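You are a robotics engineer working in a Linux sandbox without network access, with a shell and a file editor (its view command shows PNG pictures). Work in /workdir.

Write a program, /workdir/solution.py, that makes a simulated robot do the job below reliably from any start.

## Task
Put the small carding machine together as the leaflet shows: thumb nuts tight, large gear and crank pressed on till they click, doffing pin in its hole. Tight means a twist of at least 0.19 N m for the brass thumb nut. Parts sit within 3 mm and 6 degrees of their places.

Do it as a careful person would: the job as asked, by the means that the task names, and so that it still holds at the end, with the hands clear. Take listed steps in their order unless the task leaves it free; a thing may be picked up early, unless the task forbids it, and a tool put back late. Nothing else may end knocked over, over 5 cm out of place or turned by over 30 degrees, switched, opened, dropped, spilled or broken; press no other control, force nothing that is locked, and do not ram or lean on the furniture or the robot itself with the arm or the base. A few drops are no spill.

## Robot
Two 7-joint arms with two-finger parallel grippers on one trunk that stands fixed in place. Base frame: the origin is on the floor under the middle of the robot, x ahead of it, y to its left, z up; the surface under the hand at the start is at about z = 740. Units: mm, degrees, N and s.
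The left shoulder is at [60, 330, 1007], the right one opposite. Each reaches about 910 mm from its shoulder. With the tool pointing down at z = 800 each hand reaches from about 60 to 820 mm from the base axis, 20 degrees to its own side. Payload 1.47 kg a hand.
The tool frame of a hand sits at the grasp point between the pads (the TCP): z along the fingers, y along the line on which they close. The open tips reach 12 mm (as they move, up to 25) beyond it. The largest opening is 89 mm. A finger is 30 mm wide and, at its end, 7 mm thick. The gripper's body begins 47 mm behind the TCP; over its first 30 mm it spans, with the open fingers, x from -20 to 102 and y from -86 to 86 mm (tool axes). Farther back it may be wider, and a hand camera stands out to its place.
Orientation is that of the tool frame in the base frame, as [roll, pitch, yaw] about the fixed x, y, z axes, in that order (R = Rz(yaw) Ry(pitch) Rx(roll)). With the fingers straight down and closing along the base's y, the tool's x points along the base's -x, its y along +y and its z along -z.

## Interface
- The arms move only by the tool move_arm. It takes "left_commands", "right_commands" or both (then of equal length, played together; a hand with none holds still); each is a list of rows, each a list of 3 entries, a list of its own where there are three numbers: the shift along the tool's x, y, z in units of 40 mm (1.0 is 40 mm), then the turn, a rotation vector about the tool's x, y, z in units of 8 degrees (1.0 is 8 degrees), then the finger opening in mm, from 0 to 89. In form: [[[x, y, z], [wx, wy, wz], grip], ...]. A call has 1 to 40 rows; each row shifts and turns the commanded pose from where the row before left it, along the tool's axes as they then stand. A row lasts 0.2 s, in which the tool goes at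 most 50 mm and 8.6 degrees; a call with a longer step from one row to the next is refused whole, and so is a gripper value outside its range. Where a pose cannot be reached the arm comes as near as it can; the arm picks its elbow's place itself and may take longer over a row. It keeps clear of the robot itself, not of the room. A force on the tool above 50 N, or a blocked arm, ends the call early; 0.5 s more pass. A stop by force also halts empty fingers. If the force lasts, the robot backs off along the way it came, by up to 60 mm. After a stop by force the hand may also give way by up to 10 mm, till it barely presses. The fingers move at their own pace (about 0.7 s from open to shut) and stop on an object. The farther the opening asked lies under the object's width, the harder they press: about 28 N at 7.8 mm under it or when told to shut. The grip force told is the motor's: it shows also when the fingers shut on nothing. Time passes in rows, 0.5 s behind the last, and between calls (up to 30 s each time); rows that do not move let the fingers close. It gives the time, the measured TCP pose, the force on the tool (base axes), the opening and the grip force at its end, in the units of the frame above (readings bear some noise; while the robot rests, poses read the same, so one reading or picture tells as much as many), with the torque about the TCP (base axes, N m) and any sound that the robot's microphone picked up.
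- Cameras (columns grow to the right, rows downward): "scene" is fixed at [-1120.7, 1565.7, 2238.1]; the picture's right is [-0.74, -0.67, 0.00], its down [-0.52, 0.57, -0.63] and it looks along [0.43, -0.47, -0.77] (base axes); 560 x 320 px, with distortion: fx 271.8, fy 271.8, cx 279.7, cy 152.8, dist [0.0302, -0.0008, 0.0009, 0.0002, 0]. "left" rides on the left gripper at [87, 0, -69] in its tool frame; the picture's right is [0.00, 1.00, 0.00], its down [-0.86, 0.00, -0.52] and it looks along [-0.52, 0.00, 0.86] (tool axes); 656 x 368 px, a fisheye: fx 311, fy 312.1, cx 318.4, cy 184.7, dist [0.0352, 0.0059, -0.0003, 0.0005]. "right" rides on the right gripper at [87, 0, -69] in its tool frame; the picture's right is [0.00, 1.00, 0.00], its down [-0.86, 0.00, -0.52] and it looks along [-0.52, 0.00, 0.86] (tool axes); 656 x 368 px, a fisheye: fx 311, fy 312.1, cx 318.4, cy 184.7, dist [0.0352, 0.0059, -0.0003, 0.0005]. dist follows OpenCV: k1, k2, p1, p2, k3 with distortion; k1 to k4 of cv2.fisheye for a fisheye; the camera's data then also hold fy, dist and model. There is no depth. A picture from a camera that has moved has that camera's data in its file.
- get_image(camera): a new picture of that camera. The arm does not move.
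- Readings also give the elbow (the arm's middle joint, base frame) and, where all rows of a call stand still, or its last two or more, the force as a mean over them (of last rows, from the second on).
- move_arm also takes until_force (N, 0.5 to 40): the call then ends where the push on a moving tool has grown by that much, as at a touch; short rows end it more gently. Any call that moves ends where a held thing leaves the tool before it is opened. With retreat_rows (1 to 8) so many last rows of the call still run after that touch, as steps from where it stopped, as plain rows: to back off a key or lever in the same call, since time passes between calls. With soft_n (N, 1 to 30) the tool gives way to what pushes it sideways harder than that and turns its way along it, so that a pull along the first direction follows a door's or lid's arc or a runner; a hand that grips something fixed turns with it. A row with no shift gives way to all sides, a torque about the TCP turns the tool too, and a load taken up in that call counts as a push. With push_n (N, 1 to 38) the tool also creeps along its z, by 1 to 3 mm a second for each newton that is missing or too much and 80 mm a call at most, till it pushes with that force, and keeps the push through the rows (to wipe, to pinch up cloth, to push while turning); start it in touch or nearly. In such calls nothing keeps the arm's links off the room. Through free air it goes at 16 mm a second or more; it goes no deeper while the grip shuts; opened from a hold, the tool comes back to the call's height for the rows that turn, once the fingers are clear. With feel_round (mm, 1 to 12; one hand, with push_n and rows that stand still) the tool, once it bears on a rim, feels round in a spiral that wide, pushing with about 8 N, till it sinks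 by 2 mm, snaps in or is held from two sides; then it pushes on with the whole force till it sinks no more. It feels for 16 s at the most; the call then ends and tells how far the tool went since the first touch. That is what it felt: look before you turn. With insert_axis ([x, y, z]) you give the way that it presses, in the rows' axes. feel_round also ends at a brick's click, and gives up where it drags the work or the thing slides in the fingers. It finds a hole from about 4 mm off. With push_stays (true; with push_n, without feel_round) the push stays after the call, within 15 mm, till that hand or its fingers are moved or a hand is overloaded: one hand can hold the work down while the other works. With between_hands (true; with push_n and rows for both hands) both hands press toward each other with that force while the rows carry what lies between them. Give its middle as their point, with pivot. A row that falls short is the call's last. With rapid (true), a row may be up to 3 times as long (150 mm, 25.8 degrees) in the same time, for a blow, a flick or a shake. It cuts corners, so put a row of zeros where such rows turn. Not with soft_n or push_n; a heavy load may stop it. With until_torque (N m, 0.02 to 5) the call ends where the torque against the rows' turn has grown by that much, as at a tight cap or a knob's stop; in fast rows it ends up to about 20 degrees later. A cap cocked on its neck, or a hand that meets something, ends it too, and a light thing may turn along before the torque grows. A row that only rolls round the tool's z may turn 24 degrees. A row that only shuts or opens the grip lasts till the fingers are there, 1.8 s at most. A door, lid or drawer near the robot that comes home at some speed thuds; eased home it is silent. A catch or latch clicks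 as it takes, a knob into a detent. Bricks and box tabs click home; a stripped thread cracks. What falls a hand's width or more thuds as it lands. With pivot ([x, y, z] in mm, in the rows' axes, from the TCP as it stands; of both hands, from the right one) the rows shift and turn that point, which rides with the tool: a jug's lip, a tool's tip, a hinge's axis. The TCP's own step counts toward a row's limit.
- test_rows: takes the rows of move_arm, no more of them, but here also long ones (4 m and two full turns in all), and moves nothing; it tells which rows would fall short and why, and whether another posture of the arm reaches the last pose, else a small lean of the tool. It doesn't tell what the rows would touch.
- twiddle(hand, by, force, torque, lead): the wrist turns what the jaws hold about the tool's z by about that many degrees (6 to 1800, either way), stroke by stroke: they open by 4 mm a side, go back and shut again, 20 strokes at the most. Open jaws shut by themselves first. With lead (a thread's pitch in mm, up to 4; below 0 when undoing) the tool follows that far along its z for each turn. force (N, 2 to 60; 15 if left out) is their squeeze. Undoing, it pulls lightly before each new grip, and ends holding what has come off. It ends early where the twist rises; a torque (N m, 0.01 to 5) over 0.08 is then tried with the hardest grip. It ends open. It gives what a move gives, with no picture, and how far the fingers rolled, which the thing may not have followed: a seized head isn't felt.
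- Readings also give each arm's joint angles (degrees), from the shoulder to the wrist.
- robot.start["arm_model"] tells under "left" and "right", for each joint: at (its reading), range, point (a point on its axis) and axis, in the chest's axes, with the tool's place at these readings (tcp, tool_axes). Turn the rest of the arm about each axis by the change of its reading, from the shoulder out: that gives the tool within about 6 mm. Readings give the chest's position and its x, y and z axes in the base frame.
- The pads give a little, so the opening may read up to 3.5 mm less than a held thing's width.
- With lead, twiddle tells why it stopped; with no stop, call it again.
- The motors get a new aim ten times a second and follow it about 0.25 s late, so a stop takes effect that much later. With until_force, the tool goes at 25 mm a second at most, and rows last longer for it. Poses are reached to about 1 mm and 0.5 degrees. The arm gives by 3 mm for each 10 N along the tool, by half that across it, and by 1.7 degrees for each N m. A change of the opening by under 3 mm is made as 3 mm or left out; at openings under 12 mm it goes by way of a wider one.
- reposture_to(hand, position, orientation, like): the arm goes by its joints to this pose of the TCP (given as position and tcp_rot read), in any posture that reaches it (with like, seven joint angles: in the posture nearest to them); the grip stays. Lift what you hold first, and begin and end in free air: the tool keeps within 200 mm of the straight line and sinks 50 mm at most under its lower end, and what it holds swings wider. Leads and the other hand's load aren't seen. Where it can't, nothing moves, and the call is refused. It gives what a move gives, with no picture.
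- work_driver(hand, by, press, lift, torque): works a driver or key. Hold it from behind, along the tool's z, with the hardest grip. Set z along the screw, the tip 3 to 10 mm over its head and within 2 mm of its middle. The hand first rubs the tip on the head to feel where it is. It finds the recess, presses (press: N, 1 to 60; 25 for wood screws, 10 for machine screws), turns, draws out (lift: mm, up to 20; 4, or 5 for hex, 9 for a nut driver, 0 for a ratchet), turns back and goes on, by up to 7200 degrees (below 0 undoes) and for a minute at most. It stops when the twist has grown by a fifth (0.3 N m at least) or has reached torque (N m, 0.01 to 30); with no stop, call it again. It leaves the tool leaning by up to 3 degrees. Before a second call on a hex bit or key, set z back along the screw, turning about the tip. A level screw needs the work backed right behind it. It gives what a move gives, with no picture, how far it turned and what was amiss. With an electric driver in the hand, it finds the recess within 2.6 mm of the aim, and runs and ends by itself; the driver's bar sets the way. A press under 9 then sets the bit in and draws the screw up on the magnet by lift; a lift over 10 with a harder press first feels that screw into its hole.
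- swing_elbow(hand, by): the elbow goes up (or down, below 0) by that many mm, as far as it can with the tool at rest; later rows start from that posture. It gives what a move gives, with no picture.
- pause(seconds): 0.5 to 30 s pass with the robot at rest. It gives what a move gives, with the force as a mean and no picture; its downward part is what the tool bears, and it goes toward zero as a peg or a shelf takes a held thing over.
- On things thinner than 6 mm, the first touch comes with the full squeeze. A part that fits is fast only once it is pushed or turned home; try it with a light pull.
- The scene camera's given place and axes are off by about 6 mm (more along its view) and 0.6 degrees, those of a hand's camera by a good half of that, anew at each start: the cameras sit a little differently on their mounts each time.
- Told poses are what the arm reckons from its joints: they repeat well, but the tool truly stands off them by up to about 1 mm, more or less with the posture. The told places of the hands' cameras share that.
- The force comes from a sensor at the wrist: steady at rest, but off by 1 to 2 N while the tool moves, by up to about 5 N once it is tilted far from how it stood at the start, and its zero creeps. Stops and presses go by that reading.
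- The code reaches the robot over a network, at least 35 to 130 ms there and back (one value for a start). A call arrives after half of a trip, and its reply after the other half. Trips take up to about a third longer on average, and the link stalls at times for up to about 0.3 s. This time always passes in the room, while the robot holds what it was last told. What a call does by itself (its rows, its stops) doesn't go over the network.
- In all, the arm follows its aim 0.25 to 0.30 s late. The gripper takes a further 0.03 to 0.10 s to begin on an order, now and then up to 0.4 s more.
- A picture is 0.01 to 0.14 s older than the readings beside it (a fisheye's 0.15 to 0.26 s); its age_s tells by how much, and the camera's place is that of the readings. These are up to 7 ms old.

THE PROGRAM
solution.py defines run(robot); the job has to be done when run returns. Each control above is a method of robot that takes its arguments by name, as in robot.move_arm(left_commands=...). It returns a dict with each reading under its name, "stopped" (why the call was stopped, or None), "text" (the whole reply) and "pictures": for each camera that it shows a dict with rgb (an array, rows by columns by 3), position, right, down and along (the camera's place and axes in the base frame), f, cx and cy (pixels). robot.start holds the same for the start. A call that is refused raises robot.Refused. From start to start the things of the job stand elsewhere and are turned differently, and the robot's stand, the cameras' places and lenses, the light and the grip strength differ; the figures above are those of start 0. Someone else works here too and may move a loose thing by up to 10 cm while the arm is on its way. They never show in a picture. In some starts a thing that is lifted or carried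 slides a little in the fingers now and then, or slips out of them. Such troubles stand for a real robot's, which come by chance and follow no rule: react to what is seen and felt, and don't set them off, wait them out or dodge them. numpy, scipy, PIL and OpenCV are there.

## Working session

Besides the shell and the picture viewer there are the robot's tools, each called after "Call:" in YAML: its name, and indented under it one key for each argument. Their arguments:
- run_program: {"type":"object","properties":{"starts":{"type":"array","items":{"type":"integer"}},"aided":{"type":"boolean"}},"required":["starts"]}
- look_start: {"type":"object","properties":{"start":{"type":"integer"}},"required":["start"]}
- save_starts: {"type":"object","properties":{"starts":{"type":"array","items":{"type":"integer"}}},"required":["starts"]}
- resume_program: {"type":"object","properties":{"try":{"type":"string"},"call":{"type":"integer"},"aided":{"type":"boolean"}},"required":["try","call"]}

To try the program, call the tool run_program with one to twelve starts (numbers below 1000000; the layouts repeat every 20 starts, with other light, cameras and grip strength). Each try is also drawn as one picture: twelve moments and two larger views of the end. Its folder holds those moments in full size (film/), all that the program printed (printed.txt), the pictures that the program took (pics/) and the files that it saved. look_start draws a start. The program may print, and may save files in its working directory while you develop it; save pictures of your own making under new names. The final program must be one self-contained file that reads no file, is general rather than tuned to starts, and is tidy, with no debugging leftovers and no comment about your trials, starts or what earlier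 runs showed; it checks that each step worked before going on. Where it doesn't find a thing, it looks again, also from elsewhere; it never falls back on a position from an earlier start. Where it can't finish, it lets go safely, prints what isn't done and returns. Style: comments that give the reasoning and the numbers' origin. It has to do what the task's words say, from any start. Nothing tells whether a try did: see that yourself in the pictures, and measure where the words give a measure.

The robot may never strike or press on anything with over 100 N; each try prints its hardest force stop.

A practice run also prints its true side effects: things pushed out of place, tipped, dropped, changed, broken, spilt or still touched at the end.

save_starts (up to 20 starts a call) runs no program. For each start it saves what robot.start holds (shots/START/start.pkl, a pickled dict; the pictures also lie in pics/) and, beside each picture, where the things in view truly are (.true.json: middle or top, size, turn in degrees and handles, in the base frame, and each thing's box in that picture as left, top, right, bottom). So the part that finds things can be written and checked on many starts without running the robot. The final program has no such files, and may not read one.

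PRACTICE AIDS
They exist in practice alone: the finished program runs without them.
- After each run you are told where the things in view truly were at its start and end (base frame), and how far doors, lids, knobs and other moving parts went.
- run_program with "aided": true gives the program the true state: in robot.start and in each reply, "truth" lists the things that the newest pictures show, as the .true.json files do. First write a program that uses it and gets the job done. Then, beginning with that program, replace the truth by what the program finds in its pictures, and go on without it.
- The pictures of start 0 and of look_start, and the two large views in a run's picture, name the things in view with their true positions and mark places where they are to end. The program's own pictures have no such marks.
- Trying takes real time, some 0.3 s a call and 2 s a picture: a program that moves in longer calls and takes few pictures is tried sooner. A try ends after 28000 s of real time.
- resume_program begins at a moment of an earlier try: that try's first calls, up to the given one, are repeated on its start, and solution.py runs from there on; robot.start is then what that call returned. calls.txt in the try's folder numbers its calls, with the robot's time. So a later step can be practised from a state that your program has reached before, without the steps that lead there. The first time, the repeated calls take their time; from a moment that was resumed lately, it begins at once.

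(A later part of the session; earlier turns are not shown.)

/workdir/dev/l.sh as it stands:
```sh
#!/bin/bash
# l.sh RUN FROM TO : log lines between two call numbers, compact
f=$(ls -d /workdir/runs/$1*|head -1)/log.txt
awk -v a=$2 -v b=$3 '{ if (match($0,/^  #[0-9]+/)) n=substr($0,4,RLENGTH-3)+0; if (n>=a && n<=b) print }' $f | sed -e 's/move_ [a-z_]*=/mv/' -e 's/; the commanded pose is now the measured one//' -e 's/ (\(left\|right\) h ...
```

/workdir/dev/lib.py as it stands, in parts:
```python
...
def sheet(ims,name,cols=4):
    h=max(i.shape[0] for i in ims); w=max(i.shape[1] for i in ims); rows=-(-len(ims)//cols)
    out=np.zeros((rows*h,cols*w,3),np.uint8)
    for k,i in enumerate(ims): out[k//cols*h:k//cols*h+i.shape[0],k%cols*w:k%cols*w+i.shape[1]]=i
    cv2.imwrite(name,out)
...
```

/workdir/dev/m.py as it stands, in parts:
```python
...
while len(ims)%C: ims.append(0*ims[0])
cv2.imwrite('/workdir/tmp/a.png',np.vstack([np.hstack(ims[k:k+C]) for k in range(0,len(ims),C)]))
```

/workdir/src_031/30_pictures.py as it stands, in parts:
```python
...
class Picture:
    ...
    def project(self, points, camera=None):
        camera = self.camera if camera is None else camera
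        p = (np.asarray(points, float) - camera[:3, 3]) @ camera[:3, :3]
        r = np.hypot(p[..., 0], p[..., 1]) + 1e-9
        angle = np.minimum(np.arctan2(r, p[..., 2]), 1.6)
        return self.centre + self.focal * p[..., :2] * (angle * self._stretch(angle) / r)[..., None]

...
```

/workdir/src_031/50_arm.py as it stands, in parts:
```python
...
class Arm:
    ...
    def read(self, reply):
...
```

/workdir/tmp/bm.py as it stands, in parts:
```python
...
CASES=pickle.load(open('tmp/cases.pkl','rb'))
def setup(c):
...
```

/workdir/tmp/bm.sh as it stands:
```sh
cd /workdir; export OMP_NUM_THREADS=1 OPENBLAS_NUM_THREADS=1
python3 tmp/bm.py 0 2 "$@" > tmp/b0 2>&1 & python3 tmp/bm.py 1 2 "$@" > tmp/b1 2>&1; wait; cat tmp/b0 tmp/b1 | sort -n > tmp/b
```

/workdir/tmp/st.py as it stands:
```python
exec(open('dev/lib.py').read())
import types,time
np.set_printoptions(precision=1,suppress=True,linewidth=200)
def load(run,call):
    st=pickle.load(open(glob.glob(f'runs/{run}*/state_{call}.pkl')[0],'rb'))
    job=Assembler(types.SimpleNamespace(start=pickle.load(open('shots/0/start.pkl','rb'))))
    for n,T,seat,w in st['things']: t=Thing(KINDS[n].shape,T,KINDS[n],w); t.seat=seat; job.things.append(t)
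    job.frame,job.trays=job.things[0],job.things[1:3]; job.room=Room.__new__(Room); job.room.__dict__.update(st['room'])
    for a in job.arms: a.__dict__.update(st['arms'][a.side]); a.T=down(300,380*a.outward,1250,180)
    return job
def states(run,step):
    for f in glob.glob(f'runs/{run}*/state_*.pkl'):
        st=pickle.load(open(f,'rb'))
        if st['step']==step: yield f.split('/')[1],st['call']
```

```bash
cd /workdir && cut -c1-190 tmp/b; cp tmp/b tmp/b_base
```

```text
0 300 block OK  e 2 w 0.53 42s [556. 208. 766.] [([556.0, 206.0, 767.0], 90, 83)]
1 300 rail OK  e 0 w 0.59 19s [522. 377. 759.] [([522.0, 377.0, 759.0], 0, 42)]
2 300 nut ??  e -1 w 0.63 8s [353. 267. 754.] []
3 300 nut --  e -1 w 0.50 7s  []
4 300 small gear OK  e 1 w 0.57 9s [ 449. -380.  755.] [([449.0, -380.0, 755.0], 0, 41)]
5 300 crank ??  e -1 w 0.61 79s [ 409. -357.  773.] []
6 300 post OK  e 2 w 0.57 7s [552.  10. 859.] [([552.0, 9.0, 861.0], 0, 1)]
7 300 brush BAD e 193 w 0.49 39s [736. 175. 766.] [([544.0, 195.0, 772.0], 169, 21)]
8 300 pin OK  e 2 w 0.48 10s [342. 171. 747.] [([340.0, 172.0, 747.0], 86, 44)]
9 302 nut ??  e -1 w 0.51 7s [429.  65. 806.] []
10 302 nut ??  e -1 w 0.64 7s [392. 287. 755.] []
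11 302 small gear OK  e 1 w 0.54 13s [ 546. -181.  750.] [([546.0, -180.0, 750.0], 173, 69)]
12 302 crank ??  e -1 w 0.62 87s [573. -20. 781.] []
13 302 post OK  e 1 w 0.60 7s [580. 202. 756.] [([580.0, 202.0, 756.0], 68, 13)]
14 303 block OK  e 1 w 0.60 28s [386. 274. 757.] [([386.0, 273.0, 757.0], 0, 118)]
15 303 pan OK  e 1 w 0.65 73s [399.  71. 833.] [([399.0, 72.0, 832.0], 23, 58)]
16 303 nut ??  e -1 w 0.56 9s [393.  51. 802.] []
17 303 nut OK  e 0 w 0.60 11s [320. 148. 749.] [([320.0, 148.0, 749.0], 180, 79)]
18 303 small gear OK  e 1 w 0.59 8s [ 376. -350.  754.] [([377.0, -350.0, 755.0], 0, 72)]
19 303 crank ??  e -1 w 0.56 79s [486. -57. 750.] []
20 303 post BAD e 122 w 0.45 6s [567.  76. 767.] [([483.0, 164.0, 775.0], 0, 17)]
21 303 brush BAD e 115 w 0.52 41s [663.  -7. 769.] [([629.0, 102.0, 774.0], 91, 132)]
22 303 pin --  e 750 w 0.50 7s  [([226.0, 82.0, 53.0], 86, 73)]
23 304 block BAD e 82 w 0.40 47s [477. 143. 768.] [([548.0, 104.0, 781.0], 0, 104), ([469.0, 227.0, 757.0], 0, 243)]
24 304 block ??  e -1 w 0.50 33s [594. -72. 757.] []
25 304 drum OK  e 1 w 0.59 12s [ 595. -557.  799.] [([594.0, -557.0, 800.0], 90, 37)]
26 304 roller OK  e 2 w 0.47 12s [455. -64. 829.] [([455.0, -66.0, 829.0], 90, 47)]
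27 304 rail --  e 95 w 0.50 27s  [([544.0, -1.0, 841.0], 5, 3)]
28 306 pan OK  e 1 w 0.59 75s [480. 124. 795.] [([481.0, 123.0, 796.0], 70, 81)]
29 306 roller OK  e 1 w 0.38 13s [455.   8. 817.] [([455.0, 7.0, 818.0], 90, 6)]
30 306 rail --  e 120 w 0.50 15s  [([505.0, 119.0, 746.0], 0, 120)]
31 306 rail OK  e 1 w 0.57 19s [579. 379. 758.] [([580.0, 379.0, 758.0], 3, 43), ([505.0, 119.0, 746.0], 0, 228)]
32 307 pan OK  e 2 w 0.56 75s [406.  84. 813.] [([406.0, 86.0, 813.0], 2, 1)]
33 307 rail --  e 130 w 0.50 21s  [([481.0, 88.0, 849.0], 23, 79)]
34 312 block OK  e 1 w 0.61 44s [569. 121. 783.] [([568.0, 121.0, 782.0], 90, 54)]
35 312 block OK  e 3 w 0.57 40s [510. 133. 756.] [([512.0, 134.0, 757.0], 0, 24)]
36 312 rail OK  e 1 w 0.66 15s [599. 274. 758.] [([599.0, 273.0, 759.0], 180, 112)]
37 312 nut ??  e -1 w 0.64 8s [ 473. -181.  753.] []
38 312 crank ??  e -1 w 0.58 71s [ 612. -162.  752.] []
39 314 block OK  e 1 w 0.52 36s [466.  -8. 813.] [([465.0, -8.0, 813.0], 0, 0)]
40 314 pan OK  e 1 w 0.66 70s [596. 247. 767.] [([595.0, 247.0, 767.0], 0, 29)]
41 314 nut OK  e 1 w 0.61 10s [355. 282. 759.] [([354.0, 282.0, 759.0], 90, 82)]
42 314 nut OK  e 1 w 0.55 12s [518. 232. 755.] [([517.0, 232.0, 755.0], 180, 89)]
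43 314 small gear OK  e 1 w 0.62 8s [ 428. -410.  754.] [([428.0, -410.0, 755.0], 0, 72)]
44 314 large gear ??  e -1 w 0.65 9s [439. -60. 799.] []
45 314 crank ??  e -1 w 0.58 68s [ 438. -208.  754.] []
46 314 post OK  e 1 w 0.57 6s [517. 169. 754.] [([516.0, 169.0, 755.0], 109, 17)]
47 314 brush OK  e 2 w 0.62 32s [568. 333. 759.] [([567.0, 332.0, 760.0], 0, 47)]
48 316 block OK  e 1 w 0.55 40s [523. 203. 757.] [([522.0, 202.0, 757.0], 0, 46)]
49 316 roller OK  e 4 w 0.42 13s [ 593. -195.  758.] [([593.0, -195.0, 762.0], 90, 4)]
50 316 rail OK  e 1 w 0.66 17s [626. 291. 759.] [([626.0, 290.0, 759.0], 0, 2)]
51 316 nut ??  e -1 w 0.56 14s [562. 139. 755.] []
52 316 small gear OK  e 1 w 0.58 7s [ 593. -312.  749.] [([593.0, -313.0, 749.0], 0, 62)]
53 316 crank ??  e -1 w 0.62 64s [ 585. -314.  760.] []
54 316 post OK  e 1 w 0.55 6s [542. -52. 844.] [([542.0, -53.0, 845.0], 94, 71)]
55 316 post --  e 195 w 0.50 5s  [([549.0, 280.0, 753.0], 90, 194)]
56 316 pin BAD e 8 w 0.44 11s [626.  98. 753.] [([629.0, 93.0, 747.0], 86, 60)]
57 318 block OK  e 1 w 0.54 36s [405. 224. 756.] [([404.0, 224.0, 757.0], 0, 27)]
58 318 pan OK  e 1 w 0.66 71s [549. 110. 782.] [([548.0, 110.0, 782.0], 9, 46)]
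59 318 drum --  e 344 w 0.50 8s  [([218.0, -228.0, 758.0], 117, 342)]
60 319 block OK  e 1 w 0.61 33s [350. 377. 758.] [([350.0, 377.0, 757.0], 0, 1)]
61 319 roller OK  e 1 w 0.42 10s [376. 121. 824.] [([376.0, 121.0, 824.0], 80, 66)]
62 319 rail BAD e 8 w 0.61 13s [453. 490. 759.] [([445.0, 488.0, 759.0], 0, 120)]
63 319 nut OK  e 1 w 0.54 9s [635. 128. 749.] [([634.0, 128.0, 749.0], 180, 55)]
64 319 small gear OK  e 0 w 0.59 7s [ 426. -205.  755.] [([426.0, -205.0, 755.0], 0, 88)]
65 319 post OK  e 1 w 0.58 6s [516. 200. 860.] [([516.0, 199.0, 861.0], 0, 1)]
66 319 pin OK  e 2 w 0.51 8s [260. 280. 753.] [([259.0, 278.0, 753.0], 95, 111)]
```

```bash
cd /workdir && cat > tmp/cv.py <<'E'
import sys; A=sys.argv[1:]; sys.argv=sys.argv[:1]
exec(open('tmp/bm.py').read())
ims=[]
for k in map(int,A):
    job,thing,P,tr=setup(CASES[k]); c=np.array(tr[0]['centre']) if tr else thing.middle
    h=int(thing.shape.radius*1.0+45)
    for p in P:
        u,v=p.project(c); im=p.raw[:,:,::-1]; z=420/(2*h)
        M=np.array([[z,0,-(u-h)*z],[0,z,-(v-h*0.75)*z]]); im=cv2.warpAffine(im,M,(420,315),flags=cv2.INTER_CUBIC)
        cv2.circle(im,(210,157),3,(255,0,255),1); cv2.putText(im,f'{k} {CASES[k]["name"]}',(4,14),0,.5,(0,0,255),2); ims.append(im)
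sheet(ims,'tmp/a.png',3)
E
python3 tmp/cv.py 7 21 20 30
```

```text
(no output)
```

View /workdir/tmp/a.png

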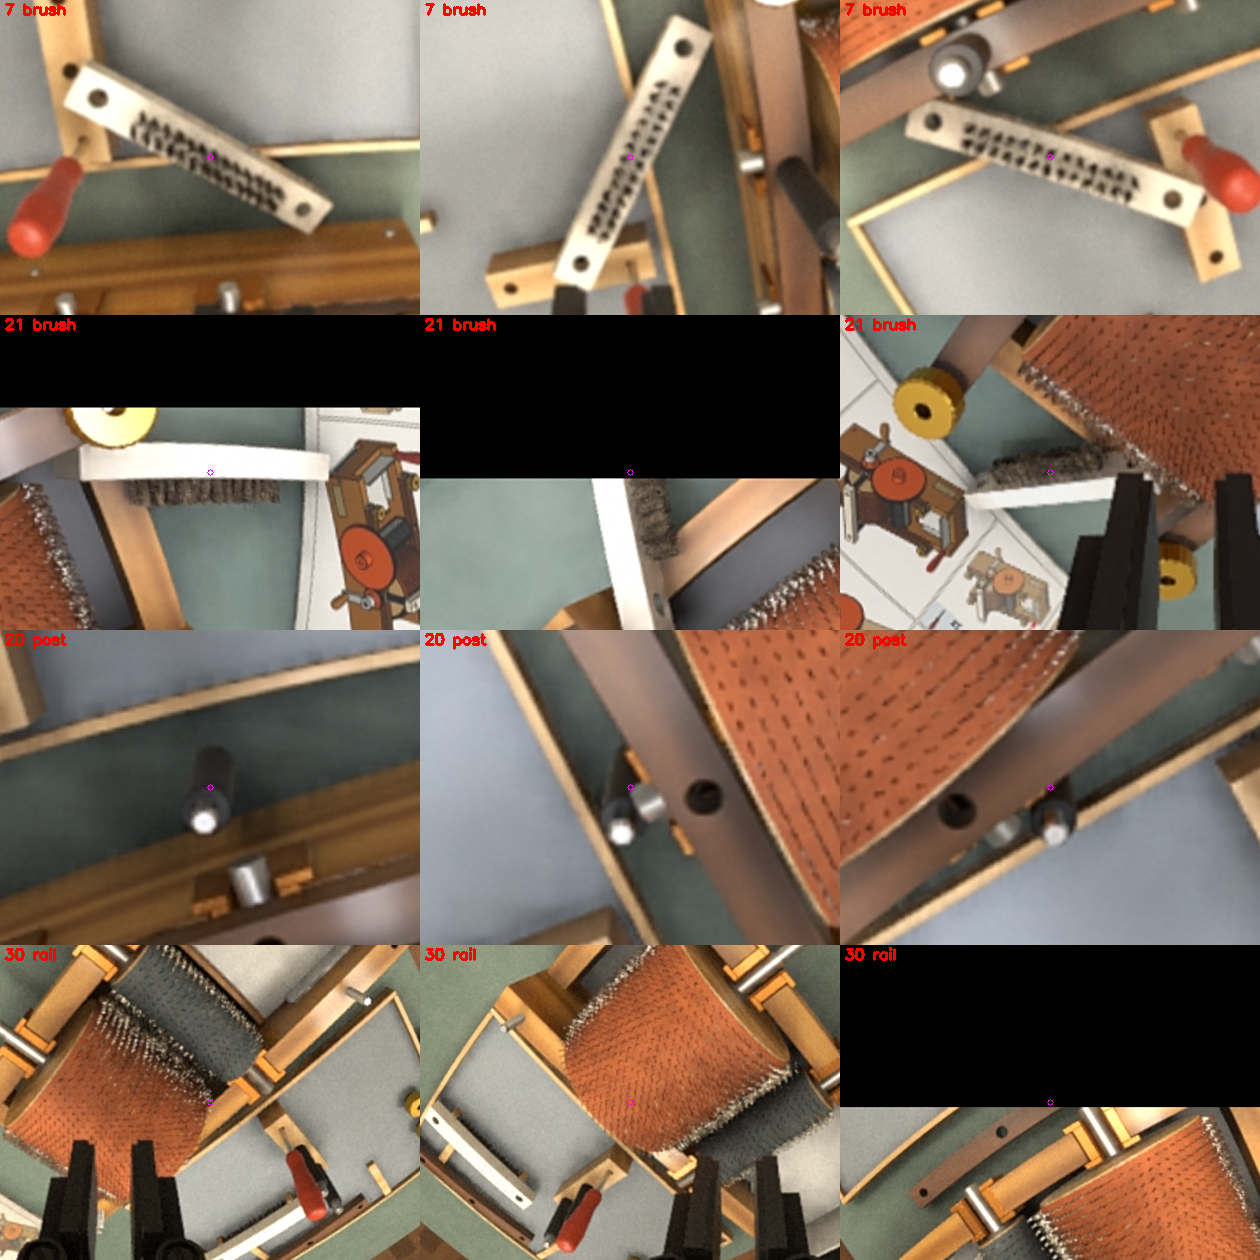

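```bash
cd /workdir && W=210 dev/l.sh 031_start306 0 100000 | sed -n '/DROP rail <.573/,$p' | awk '/Trying again,as no way/{c++} c<2' | tail -75; grep -n "search(\|ransack(\|candidates(\|guesses(\|possible(" src/*.py tmp/w.py tmp/p.py | cut -c1-160
```

```text
found post <[471.5,210,759.7] hx0 z[-0.002,-0.001,1]> 0.57
found nut <[345.7,384.6,746.2] hx169.3 z[0.011,0.015,1]> 0.69
found nut <[345.2,334.6,746.3] hx-105.9 z[-0.006,0.003,1]> 0.66
found nut <[304.7,239.7,742.9] hx-0.4 z[-0.4,-0.027,0.916]> 0.65
found nut <[344,285,746.3] hx-0 z[0.025,0.001,1]> 0.6
mount [90.77,2.21,-73.65] [-31,-0.23,90.3]
mount [85.66,1.13,-69.29] [-31.47,0.1,89.88]
room [280,-675] [1090,580] 735
  #847 t1524 r repos [390,-362.5,1033.8] [-180,-0.1,101.1] F [0.6,0.1,0] w 12 0 q [-5,-29,0,133,0,76,-107]
  #848 t1525 r repos [359,-368.8,1109] [179.8,-0.1,66] F [0.4,0,-0.2] w 12 0.1 q [-8,-34,1,124,0,89,-74]
  #849 t1527 r repos [328.4,-374.7,1183.7] [179.9,0.1,31.2] F [0.5,-0.1,-0.4] w 12 0 q [-9,-34,0,111,0,103,-40]
  #850 t1528 r repos [300,-380,1250.2] [179.9,0.1,0] F [0.5,0,0.4] w 12 0.1 q [-11,-32,0,97,0,115,-12]
  #851 t1529 r mv2 [300.1,-379.7,1250] [179.9,0,0] F [0.4,-0.1,0.1] w 12 0 q [-11,-32,0,97,0,115,-11]
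  #852 t1531 l repos [328.4,320.4,1212.3] [-179.6,0.1,7.7] F [-0.3,0.5,-0.5] w 23.9 0 q [2,-32,0,105,0,108,10]
  #853 t1532 l repos [361.4,249.9,1168] [-179.7,-0.2,16.9] F [-0.1,0,-0.5] w 23.9 0 q [16,-28,0,110,0,98,32]
  #854 t1534 l repos [406.7,156.7,1109] [-179.7,0,29] F [-0.2,0.5,-0.6] w 23.9 0.1 q [25,-17,2,111,0,86,55]
  #855 t1536 l repos [445.6,75.5,1057.2] [-179.9,-0.2,40.2] F [0.1,0.3,-0.5] w 23.9 0.1 q [26,-3,7,106,0,78,73]
  #856 t1537 l repos [473.5,17,1020.1] [-179.8,-0.1,47.5] F [0.1,0.4,-0.3] w 23.9 0.1 q [36,8,1,98,0,74,85]
  #857 t1538 l mv6 [473.6,16.4,950.1] [179.7,0,48] F [0.1,0.2,-0.4] w 23.9 0.1 q [36,10,1,108,0,62,85]
  #859 t1544 l repos [473.1,16.4,949.6] [179.9,-0.2,-122.1] F [-0.1,0.1,-0.3] w 23.9 0.1 q [34,10,3,107,0,63,-85]
  #860 t1545 l mv2 [473.2,16.5,949.7] [179.9,-0.2,-122.1] F [-0.1,0.1,-0.2] w 23.9 0.2 q [34,10,3,107,0,63,-85]
frame left True <[472.9,16.6,740] hx2.5 z[0,-0,1]> by [-0.8,-0,-0,-0,-0,-0.1] w 0.72
  #862 t1546 l mv2 [473.2,16.7,961.3] [179.9,-0.2,-122.1] F [-0.1,0.2,-0.5] w 23.9 0 q [34,10,4,106,0,64,-85]
  #863 t1548 l repos [504.3,119,960.9] [179.8,-0.1,-60.4] F [0,0.2,-0.3] w 23.9 0.1 q [29,4,-4,113,1,63,-35]
  #864 t1549 l mv2 [504.5,118.5,961.1] [179.9,-0.1,-60.4] F [-0.2,0.2,-0.5] w 23.9 0.1 q [29,5,-4,112,1,63,-35]
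  #866 t1552 l repos [504.6,118.8,931.8] [-180,0.1,9.7] F [-0.1,0.3,-0.4] w 23.9 0.1 q [31,6,-6,115,1,58,34]
  #867 t1554 l mv6 [504.3,118.8,860.4] [-180,0.1,9.6] F [0.1,0.3,-0.3] w 23.9 0 q [26,12,-1,121,0,47,35]
refit rail True <[505,118.6,739.5] hx1.9 z[0.004,0.087,0.996]> by [0.5,-0.3,-0,-4.7,0.3,0] w 0.67 [0.58,0.75]
  #869 t1578 l mv2 [504.5,118.8,891] [179.9,0.1,9.6] F [0,0.3,-0.3] w 23.9 0.1 q [26,9,-1,119,0,52,35]
  #870 t1579 l repos [548.7,120.1,890.8] [-179.7,4.7,7.4] F [0.2,0.1,-0.8] w 23.9 0.1 q [23,19,-1,104,3,61,28]
  #871 t1581 l repos [592,121.6,891] [-179.8,9.2,5] F [-0.2,0.3,-0.5] w 23.9 0 q [20,30,-1,87,4,71,23]
  #872 t1582 l repos [621.5,123.4,891.5] [-179.8,11.9,3.5] F [0,0.5,-0.3] w 23.9 0 q [19,39,0,73,5,79,21]
  #873 t1583 l repos [635.9,123.8,891.1] [-179.7,13.6,2.7] F [-0.2,0,-0.1] w 23.9 0.1 q [18,44,0,64,5,85,20]
  #874 t1584 l repos [650.3,124.6,889.9] [-180,15,1.7] F [0.1,0.5,-0.7] w 23.9 0.1 q [17,51,0,53,5,91,18]
  #875 t1586 l mv6 [649.4,124.9,815.2] [-180,15,2.2] F [0.1,0.4,-0.1] w 23.9 0.1 q [17,53,0,61,5,80,18]
refit rail True <[505,118.6,740] hx1.9 z[-0.001,0.081,0.997]> by [-0,-0,0.5,0.4,-0.2,-0.1] w 0.67 [0.57,0.67,0.75]
  #877 t1587 l mv3 [643.6,123.5,794.1] [-179.5,14.8,1.9] F [0.1,0.2,-0.4] w 23.9 0.1 q [18,53,0,65,5,77,18]
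  #878 t1589 l mv7 until_f=5 [638.9,123.1,772.4] [-179.5,14.8,1.9] F [0.2,0.1,-0.3] w 23.9 0.1 q [18,54,0,67,5,73,18]
  #879 t1590 l mv2 [638.9,123.2,772.4] [-180,14.8,1.7] F [-0.1,0.3,-0.3] w 18.1 27.7 q [18,54,0,68,5,73,18]
  #880 t1594 l mv13 until_f=15 [639.6,123.2,806.7] [180,14.7,1.7] F [0.2,0.3,-0.9] w 18.1 28.1 q [18,51,0,66,5,77,18]
fetched rail left final False tilt 14.7 goal <[700,165,740] hx90 z[0,0,1]>
!! Trying again,as no way for the left arm.
  #881 t1600 l mv10 until_f=15 [639.9,123.1,847.4] [180,14.7,1.7] F [0.2,0.2,-0.9] w 18.1 28.1 q [18,49,0,64,5,82,18]
  #882 t1601 l mv2 until_f=9 [639.1,122.9,847] [180,14.7,1.7] F [0.1,0.2,-0.6] w 18.1 27.5 q [18,48,0,64,5,82,18]
  #883 t1605 l mv18 until_f=4.8 [639.1,123,771.8] [-180,14.8,1.7] F [0.3,0.4,0.3] w 18.1 28 q [18,54,0,67,5,73,18] STOP 17: touch
  #884 t1606 l mv2 [639.1,123,771.9] [-180,14.8,1.7] F [0.2,0,-0.2] w 23.9 0 q [18,54,0,67,5,73,18]
  #885 t1608 l mv5 [650.2,124.1,815.1] [-180,14.8,1.7] F [0.1,0.3,-0.6] w 23.9 0.1 q [17,53,0,61,5,80,18]
== STEP 9 rail call 885 real 2621 cpu 544
  #886 t1610 l mv4 [650.5,123.4,915.2] [-180,14.8,1.7] F [0.1,0.1,-0.6] w 23.9 0 q [17,51,1,48,4,95,19]
  #887 t1611 l repos [626.6,109.3,920] [-179.3,13,8.1] F [-0.2,0,-0.4] w 23.9 0.1 q [19,42,0,64,5,87,26]
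  #888 t1612 l repos [591.2,87.6,926.8] [-178.7,9.9,17.4] F [0,0,-0.4] w 23.9 0 q [23,31,-1,80,6,78,38]
  #889 t1614 l repos [543.5,59.1,936.3] [-178.7,5.8,29.5] F [-0.2,0,-0.3] w 23.9 0 q [29,21,-2,94,5,69,55]
  #890 t1615 l repos [472.7,16.7,949.8] [179.9,-0.3,47.7] F [0,0.1,-0.3] w 23.9 0 q [39,10,-2,108,0,62,85]
  #891 t1616 l mv2 [473.1,16.6,949.8] [179.9,-0.2,47.6] F [0.1,0.2,-0.5] w 23.9 0 q [39,10,-2,108,0,62,85]
  #893 t1621 l repos [472.7,17,949.9] [179.8,-0.2,-122.2] F [-0.2,-0.1,-0.5] w 23.9 0.1 q [35,10,2,108,0,63,-85]
  #894 t1622 l mv2 [472.6,17,949.9] [179.9,-0.2,-122.1] F [0.1,0.1,-0.7] w 23.9 0 q [35,10,2,108,0,63,-85]
frame left True <[473.2,16.7,740] hx2.5 z[0,-0,1]> by [0.3,0.1,-0,-0,-0,0] w 0.72
  #896 t1624 l repos [504.6,118.1,949.8] [179.9,-0.1,-40.3] F [-0.1,0.2,-0.3] w 23.9 0 q [32,5,-7,114,1,61,-16]
  #897 t1626 l mv5 [505.5,119.2,892.3] [179.9,-0.1,-40.4] F [-0.2,0.2,-0.1] w 23.9 0 q [31,9,-6,119,1,52,-16]
  #899 t1628 l repos [505.2,118.9,892.3] [-179.9,0.1,9.8] F [0.1,0.3,-0.4] w 23.9 0.1 q [28,9,-3,118,0,52,35]
  #900 t1630 l mv4 [504.9,118.7,862.2] [-179.9,0.1,9.6] F [0,0.3,-0.4] w 23.9 0 q [28,12,-3,120,1,48,35]
refit rail True <[505.1,118.8,739.5] hx1.7 z[0.005,0.011,1]> by [-0,0.7,-0,4.4,0.3,0] w 0.6 [0.5,0.69]
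  #902 t1655 l mv2 [504.9,118.4,892.3] [-179.9,0,9.6] F [0.1,0,-0.4] w 23.9 0 q [28,9,-3,119,0,52,35]
  #903 t1656 l repos [548.8,119.8,892.3] [-179.5,4.5,7.3] F [-0.1,0.2,-0.6] w 23.9 0.1 q [25,19,-3,104,3,61,28]
  #904 t1657 l repos [592.5,121.4,891.9] [-179.7,8.9,4.7] F [0,0.3,-0.7] w 23.9 0 q [22,30,-2,87,5,71,22]
  #905 t1658 l repos [621.5,122.3,892.6] [-179.7,11.8,3.5] F [-0.5,0.3,-0.1] w 23.9 0.1 q [20,39,-2,73,6,80,20]
  #906 t1659 l repos [636.3,122.6,892.7] [-180,13.6,2.6] F [0.3,0.4,-0.3] w 23.9 0.1 q [19,44,-2,63,6,85,19]
  #907 t1660 l repos [650.8,122.8,891.9] [-179.8,14.8,1.9] F [0.1,0.3,-0.4] w 23.9 0 q [18,51,-1,52,6,91,18]
  #908 t1663 l mv7 [650.2,123.9,815.1] [179.7,15,1.8] F [0,0.3,-0.6] w 23.9 0 q [18,53,-1,60,6,80,17]
refit rail True <[505.1,118.9,739.7] hx1.8 z[-0,-0,1]> by [-0.1,0.1,0.2,0.6,-0.3,0] w 0.64 [0.5,0.67,0.73]
  #910 t1664 l mv3 [645,122.4,794.5] [-179.1,14.8,1.6] F [0.3,0.3,-0.2] w 23.9 0 q [19,54,-2,63,5,77,18]
  #911 t1666 l mv7 until_f=5 [639.4,122.6,772.2] [-179.6,14.8,2] F [0.1,0.1,-0.4] w 23.9 0.2 q [19,54,-1,67,6,74,17]
  #912 t1667 l mv2 [639.4,122.7,772.1] [-179.6,14.8,2] F [-0.1,0.1,0.2] w 18.1 27.8 q [19,54,-1,67,6,74,17]
  #913 t1671 l mv13 until_f=15 [639.7,122.8,807.1] [-179.6,14.7,2] F [0.3,0.3,-0.9] w 18.1 27.6 q [19,51,-1,66,6,77,18]
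fetched rail left final False tilt 14.71 goal <[700,165,740] hx90 z[0,0,1]>
src/35_search.py:25:def guesses(kind, rest, pictures, low, high, others, floors):
src/35_search.py:101:def candidates(kind, rest, pictures, low, high, others, floors):
src/35_search.py:104:    for T in guesses(kind, rest, pictures, low, high, others, floors):
src/35_search.py:116:def possible(thing, others):
src/35_search.py:128:def search(kind, count, pictures, low, high, others, known=()):
src/35_search.py:138:        things = candidates(kind, rest, pictures, low, high, others, kind.floors)
src/35_search.py:140:            if possible(new, others):
src/35_search.py:152:def ransack(kind, pictures, low, high, others, known=()):
src/35_search.py:163:            for thing in itertools.islice(candidates(kind, rest, pictures, low, high, others, FALL_FLOORS), 5)]
src/35_search.py:166:    return sorted((thing for thing in [*known, *pool] if possible(thing, others)), key=evidence)[-1:]
src/50_arm.py:46:        self.snapped |= bool(re.search("heard.*(snap|click)", reply.get("text", "")))
src/65_looking.py:62:        trays = sorted(search(KINDS["tray"], 2, overview, *TABLE_CORNERS, []), key=lambda tray: -tray.T[1, 3])
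src/65_looking.py:67:        frames = search(KINDS["frame"], 1, overview, *TABLE_CORNERS, trays)
src/65_looking.py:95:                    self.things += [thing for thing in search(kind, count, *where, self.things)
src/65_looking.py:109:            found = ransack(kind, sum(shots.values(), []), self.room.low, self.room.high, self.things)
src/65_looking.py:125:        guessed = candidates(frame.kind, np.eye(4), pictures, before[:2, 3] - 150, before[:2, 3] + 150, self.trays, [0])
src/65_looking.py:157:            found = [best for best in found if possible(best, others)]
src/65_looking.py:159:                found = search(kind, 1, *where, found)
src/65_looking.py:161:                found = ransack(kind, *where, found)
```

```bash
cd /workdir && cat runs/02[7-9]_*/log.txt runs/031_*/log.txt | grep '^!! Trying\|^!! STOP\|^!! SKIP' | grep -v dropped | sed -e 's/Trying again,as //' | sort | uniq -c | sort -rn | head -50; cat runs/030_*/printed.txt | sort | uniq -c | sort -rn; cat src/50_arm.py
```

```text
      7 !! the right arm did not get through: stopped (right hand): the held thing left the tool; the commanded pose is now the measured one.
      6 !! the rail is gone.
      6 !! no way was found to grip the brush.
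      6 !! no way for the left arm.
      5 !! the brush is gone.
      4 !! there is no room to hold the frame.
      4 !! the right arm finds no place to look from.
      4 !! the right arm did not get through: out of reach.
      4 !! the left arm finds no place to look from.
      4 !! the left arm did not get through: stopped (left hand): the held thing left the tool; the commanded pose is now the measured one.
      4 !! the frame is not where it was.
      4 !! the fingers did not close on the rail.
      4 !! the drum is not where it was.
      4 !! no pin was found.
      4 !! no nut was found.
      4 !! no drum was found.
      3 !! the right arm did not get through: stopped in row 4 (right hand): the held thing left the tool; the commanded pose is now the measured one.
      3 !! the fingers met something on their way to the nut.
      3 !! no rail was found.
      2 !! the roller has left the fingers.
      2 !! the post is gone.
      2 !! the nut is gone.
      2 !! the left arm did not get through: stopped in row 3 (left hand): the held thing left the tool; the commanded pose is now the measured one.
      2 !! the left arm did not get through: out of reach.
      2 !! the frame was not found.
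      2 !! the fingers did not close on the pin.
      2 !! the block is not where it was.
      2 !! the block has left the fingers.
      2 !! no way was found to grip the post.
      2 !! STOPPED at step 6 the drum is not where it was
      2 !! STOPPED at step 14 there is no room to hold the frame
      1 !! the roller did not go in.
      1 !! the right arm did not get through: stopped in row 9 (right hand): the held thing left the tool; the commanded pose is now the measured one.
      1 !! the right arm did not get through: stopped in row 5 (right hand): the held thing left the tool; the commanded pose is now the measured one.
      1 !! the right arm did not get through: stopped in row 3 (right hand): the held thing left the tool; the commanded pose is now the measured one.
      1 !! the rail is not where it was.
      1 !! the rail has left the fingers.
      1 !! the rail did not go in.
      1 !! the pin did not go in.
      1 !! the pan is stuck.
      1 !! the pan did not go in.
      1 !! the nut is stuck.
      1 !! the nut has left the fingers.
      1 !! the nut does not sit right.
      1 !! the left arm did not get through: stopped in row 6 (left hand): the held thing left the tool; the commanded pose is now the measured one.
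      1 !! the left arm did not get through: stopped in row 5 (left hand): the held thing left the tool; the commanded pose is now the measured one.
      1 !! the fingers met something on their way to the block.
      1 !! the fingers did not close on the nut.
      1 !! the drum has shifted in the fingers.
      1 !! the brush is not where it was.
     10 The carding machine is put together.
      4 Trying again, as no way was found to grip the brush.
      4 Trying again, as no drum was found.
      3 Trying again, as the pin did not go in.
      2 Trying again, as the nut is not where it was.
      2 Trying again, as the left arm did not get through: stopped (left hand): the held thing left the tool; the commanded pose is now the measured one.
      1 Trying again, as the right arm did not get through: stopped in row 4 (right hand): the held thing left the tool; the commanded pose is now the measured one.
      1 Trying again, as the right arm did not get through: stopped (right hand): the held thing left the tool; the commanded pose is now the measured one.
      1 Trying again, as the right arm did not get through: out of reach.
      1 Trying again, as the pin has left the fingers.
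      1 Trying again, as the pan is not where it was.
      1 Trying again, as the frame did not get through: stopped in row 14 (right hand): the held thing left the tool; the commanded pose is now the measured one.
      1 Trying again, as the fingers met something on their way to the rail.
      1 Trying again, as the drum has left the fingers.
      1 Trying again, as the brush has left the fingers.
      1 Trying again, as the block is not where it was.
      1 Trying again, as the block did not go in.
      1 Stopped, as no way was found to grip the brush. Not done: brush, pin.
      1 Stopped, as no drum was found. Not done: drum, roller, rail, rail, nut, nut, nut, nut, small gear, large gear, crank, post, post, brush, pin.
# ----------------------------------------------------------------------------
# The arms.
# ----------------------------------------------------------------------------

# From robot.start["arm_model"]: the links' lengths and how far each is bent off its own axis,
# and the wrist joint's place behind the TCP and beside the tool's axis.
UPPER_ARM, UPPER_BEND, FOREARM, FOREARM_BEND = 297.7, np.radians(10.2), 351.2, np.radians(12.7)
HAND_LENGTH, WRIST_OFFSET = 247.0, 76.0

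SINK_STEP = 15  # mm a row downward: a stop comes 0.25 s late, and the arm is as stiff as 3 N/mm
STAGE = 16  # degrees of a joint in one move by the joints; the tool then keeps within 6 mm of a straight line

Posture = collections.namedtuple("Posture", "joints elbow wrist reach")


class Trouble(Exception):
    """A step did not go as it should."""


class Arm:
    def __init__(self, robot, side):
        self.robot, self.side = robot, side
        self.outward = 1 if side == "left" else -1
        self.shoulder = np.array([60.0, 330.0 * self.outward, 1007.0])
        self.tint = None
        self.grip = 89.0
        self.held = None  # the thing in the fingers,
        self.hold = None  # its pose in the tool frame,
        self.grasp = None  # how it was taken,
        self.origin = None  # where the tool was then,
        self.load = 0.0  # its weight,
        self.way_out = Z  # and the direction that frees it
        self.snapped = False  # whether it has been heard to click home
        self.read(robot.start)
        camera = robot.start["pictures"][side]
        axes = Rotation.from_matrix(np.transpose([camera["right"], camera["down"], camera["along"]])).as_matrix()
        self.mount = inverse(self.T) @ pose(camera["position"], axes)

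    def read(self, reply):
        def reading(name):
            return reply[f"{self.side}_{name}"]
        self.T = pose(reading("position"), Rotation.from_euler("xyz", reading("tcp_rot"), degrees=True).as_matrix())
        self.force, self.torque = np.array(reading("ft_force")), np.array(reading("wrist_torque"))
        self.width, self.squeeze = reading("width"), reading("grip_force")
        self.joints = np.array(reading("joint angles"))
        self.snapped |= bool(re.search("heard.*(snap|click)", reply.get("text", "")))
        if self.held:
            self.held.T = self.T @ self.hold
        return reply["stopped"]

    def posture(self, T):
        """The posture for a tool pose, or for an array of them, with the elbow upright over the line
        from shoulder to wrist. The wrist's offset depends on where the forearm comes from, hence
        the few rounds."""
        x, z, tcp = T[..., :3, 0], T[..., :3, 2], T[..., :3, 3]
        offset = unit(np.cross(z, np.cross(tcp - self.shoulder + 300 * Z * z[..., 2:], z)))
        for _ in range(5):
            wrist = tcp - HAND_LENGTH * z - WRIST_OFFSET * offset
            way = wrist - self.shoulder
            reach = np.linalg.norm(way, axis=-1)
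            span, slope = np.clip(reach, 150, UPPER_ARM + FOREARM - 1), np.arccos(way[..., 2] / reach)
            upper = slope - np.arccos((span ** 2 + UPPER_ARM ** 2 - FOREARM ** 2) / (2 * span * UPPER_ARM))
            fore = slope + np.arccos((span ** 2 + FOREARM ** 2 - UPPER_ARM ** 2) / (2 * span * FOREARM)) + FOREARM_BEND
            out = unit(way * (1, 1, 0))
            upper_axis, fore_axis = (out * np.sin(a)[..., None] + Z * np.cos(a)[..., None] for a in (upper, fore))
            hinge = unit(np.cross(fore_axis, z))
            offset = np.cross(z, hinge)
        q = np.stack([heading(out), np.degrees(upper - UPPER_BEND), 0 * upper, np.degrees(fore - upper + UPPER_BEND),
                      angle_about(fore_axis, np.cross(Z, out), hinge), angle_between(fore_axis, z),
                      angle_about(z, offset, x)], -1)
        q[..., ::2] *= -self.outward
        return Posture(q, self.shoulder + UPPER_ARM * upper_axis, wrist, reach)

    def axes_at(self, q):
        """The tool's orientation at these joint angles."""
        signed = np.where(np.arange(7) % 2, q, -self.outward * np.asarray(q)) + (0, 0, 0, 0, 0, 0, 180)
        return functools.reduce(np.matmul, map(turn, (Z, Y, Z, Y, Z, Y, Z), signed))[:3, :3]

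    def path(self, A, B, step, spin):
        """Poses from A to B, at most step and spin apart. Large turns go the way round that the
        last joint allows."""
        distance, angle = gap(A, B)
        a, b = self.posture(np.array([A, B])).joints
        if abs(a[6] - b[6]) > 120 and (angle > 15 or distance > 30):
            half = pose((A[:3, 3] + B[:3, 3]) / 2, self.axes_at((a + b) / 2))
            return self.path(A, half, step, spin) + self.path(half, B, step, spin)
        count = 1 + int(max(distance / step, angle / spin, (A[2, 3] - B[2, 3]) / SINK_STEP))
        return [between(A, B, (k + 1) / count) for k in range(count)]

    def rows_through(self, poses):
        steps = [inverse(A) @ B for A, B in zip([self.T, *poses], poses)]
        return [[(D[:3, 3] / 40).tolist(), (rotation_vector(D) / 8).tolist(), self.grip] for D in steps]

    def still(self, count=1):
        return [[[0, 0, 0], [0, 0, 0], self.grip]] * count

    def play(self, rows, **options):
        """Run the rows; gives the reason if they were stopped."""
        for first in range(0, len(rows), 40):
            stopped = self.read(self.robot.move_arm(**{f"{self.side}_commands": rows[first:first + 40]}, **options))
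            if stopped:
                return stopped
        return None

    def move(self, goal, step, spin=8, **options):
        """The last row is one of rest."""
        return self.play(self.rows_through(self.path(self.T, goal, step, spin) + [goal]), **options)

    def check_move(self, stopped):
        if stopped:
            raise Trouble(f"the {self.side} arm did not get through: {stopped}")
        if self.held:
            self.check_grip()

    def go(self, goal, step=45, spin=8, **options):
        """A short move through free air. Rows add up small errors, so it may need a second go."""
        self.check_move(self.move(goal, step, spin, **options))
        if 2 < gap(self.T, goal)[0] < 15:
            self.check_move(self.move(goal, step, spin, **options))
        self.check_move(np.greater(gap(self.T, goal), (4, 3)).any() and "out of reach")

    def reposture(self, T, joints=None):
        """Go to T by the joints, so as to arrive with these angles, or else with the elbow upright."""
        angles = Rotation.from_matrix(T[:3, :3]).as_euler("xyz", degrees=True)
        joints = self.posture(T).joints if joints is None else joints
        self.check_move(self.read(self.robot.reposture_to(
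            hand=self.side, position=T[:3, 3].tolist(), orientation=angles.tolist(), like=joints.tolist())))

    def stages(self, goal, twist):
        """Poses on the way to the goal, each with joint angles that bring the elbow nearer to upright. From
        one to the next, the last joint turns by up to twist."""
        poses = self.path(self.T, goal, 15, 4)
        upright = self.posture(np.array([self.T, *poses])).joints
        joints = upright + np.linspace(1, 0, len(upright))[:, None] * wrap(self.joints - upright[0])
        done = np.cumsum((np.abs(np.diff(joints, axis=0)) / np.r_[[STAGE] * 6, twist]).max(1))
        ends = np.searchsorted(done, np.linspace(0, done[-1], int(done[-1]) + 2)[1:-1])
        return [(poses[k], joints[k + 1]) for k in sorted({*ends, len(poses) - 1})]

    def travel(self, goals, pace=1, **options):
        """A long move through free air. In rows the arm lets its elbow wander, as far as to the wall, so
        they serve only for straight up and down, or in short stages for a slower pace."""
        for goal in goals:
            start, end = self.posture(np.array([self.T, goal])).joints
            if np.abs(end - start)[::2].max() < 8:
                self.go(goal, 45 * pace, 8 * pace, **options)
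                continue
            for T, joints in self.stages(goal, 180 if pace == 1 else 45):
                if pace < 1:
                    self.check_move(self.move(T, 45 * pace, 8 * pace, **options))
                try:
                    self.reposture(T, joints)
                except self.robot.Refused:
                    self.go(T, 45 * pace, 8 * pace, **options)
            if goal is goals[-1]:
                self.jaws(self.grip)

    def back_off(self, by):
        """After a push the arm's aim lies some way beyond its pose, so the first go may fall short."""
        goal = moved(self.T, by)
        self.move(goal, 12)
        if gap(self.T, goal)[0] > 2:
            self.go(goal, 12)

    def creep(self, goal, force=4, step=3):
        """Move gently till the goal or a touch; tells whether it touched."""
        return bool(self.move(goal, step, 2, until_force=force))

    @property
    def empty(self):
        """Whether the fingers have closed past what they took. The pads give by up to 3.5 mm."""
        return self.width < max((1 - self.grasp.give) * self.grasp.width - 3.5, 1)

    def check_grip(self):
        if self.empty:
            raise Trouble(f"the {self.held.kind.name} has left the fingers")

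    def jaws(self, width):
        self.grip = float(np.clip(width, 0, 89))
        self.play(self.still(2))

    def rest(self):
        """Let the tool come to rest, as a picture is up to 0.26 s older than the readings."""
        self.read(self.robot.pause(seconds=0.5))

    def look(self):
        data = self.robot.get_image(camera=self.side)["pictures"][self.side]
        return Picture(data, self.T, self.width, self.mount, self.tint)

    def limbs(self, tools):
        """Points along the forearm and the hand, for an array of tool poses."""
        _, elbow, wrist, _ = self.posture(tools)
        share = np.linspace(0, 1, 6)[:, None, None]
        return np.concatenate([elbow + share * (wrist - elbow),
                               tools[:, :3, 3] - share * HAND_LENGTH * tools[:, :3, 2]])

    def easy_yaw(self, point):
        """The yaw of a hand that points down at this point with its last joint in the middle."""
        return heading(self.shoulder - point)
```

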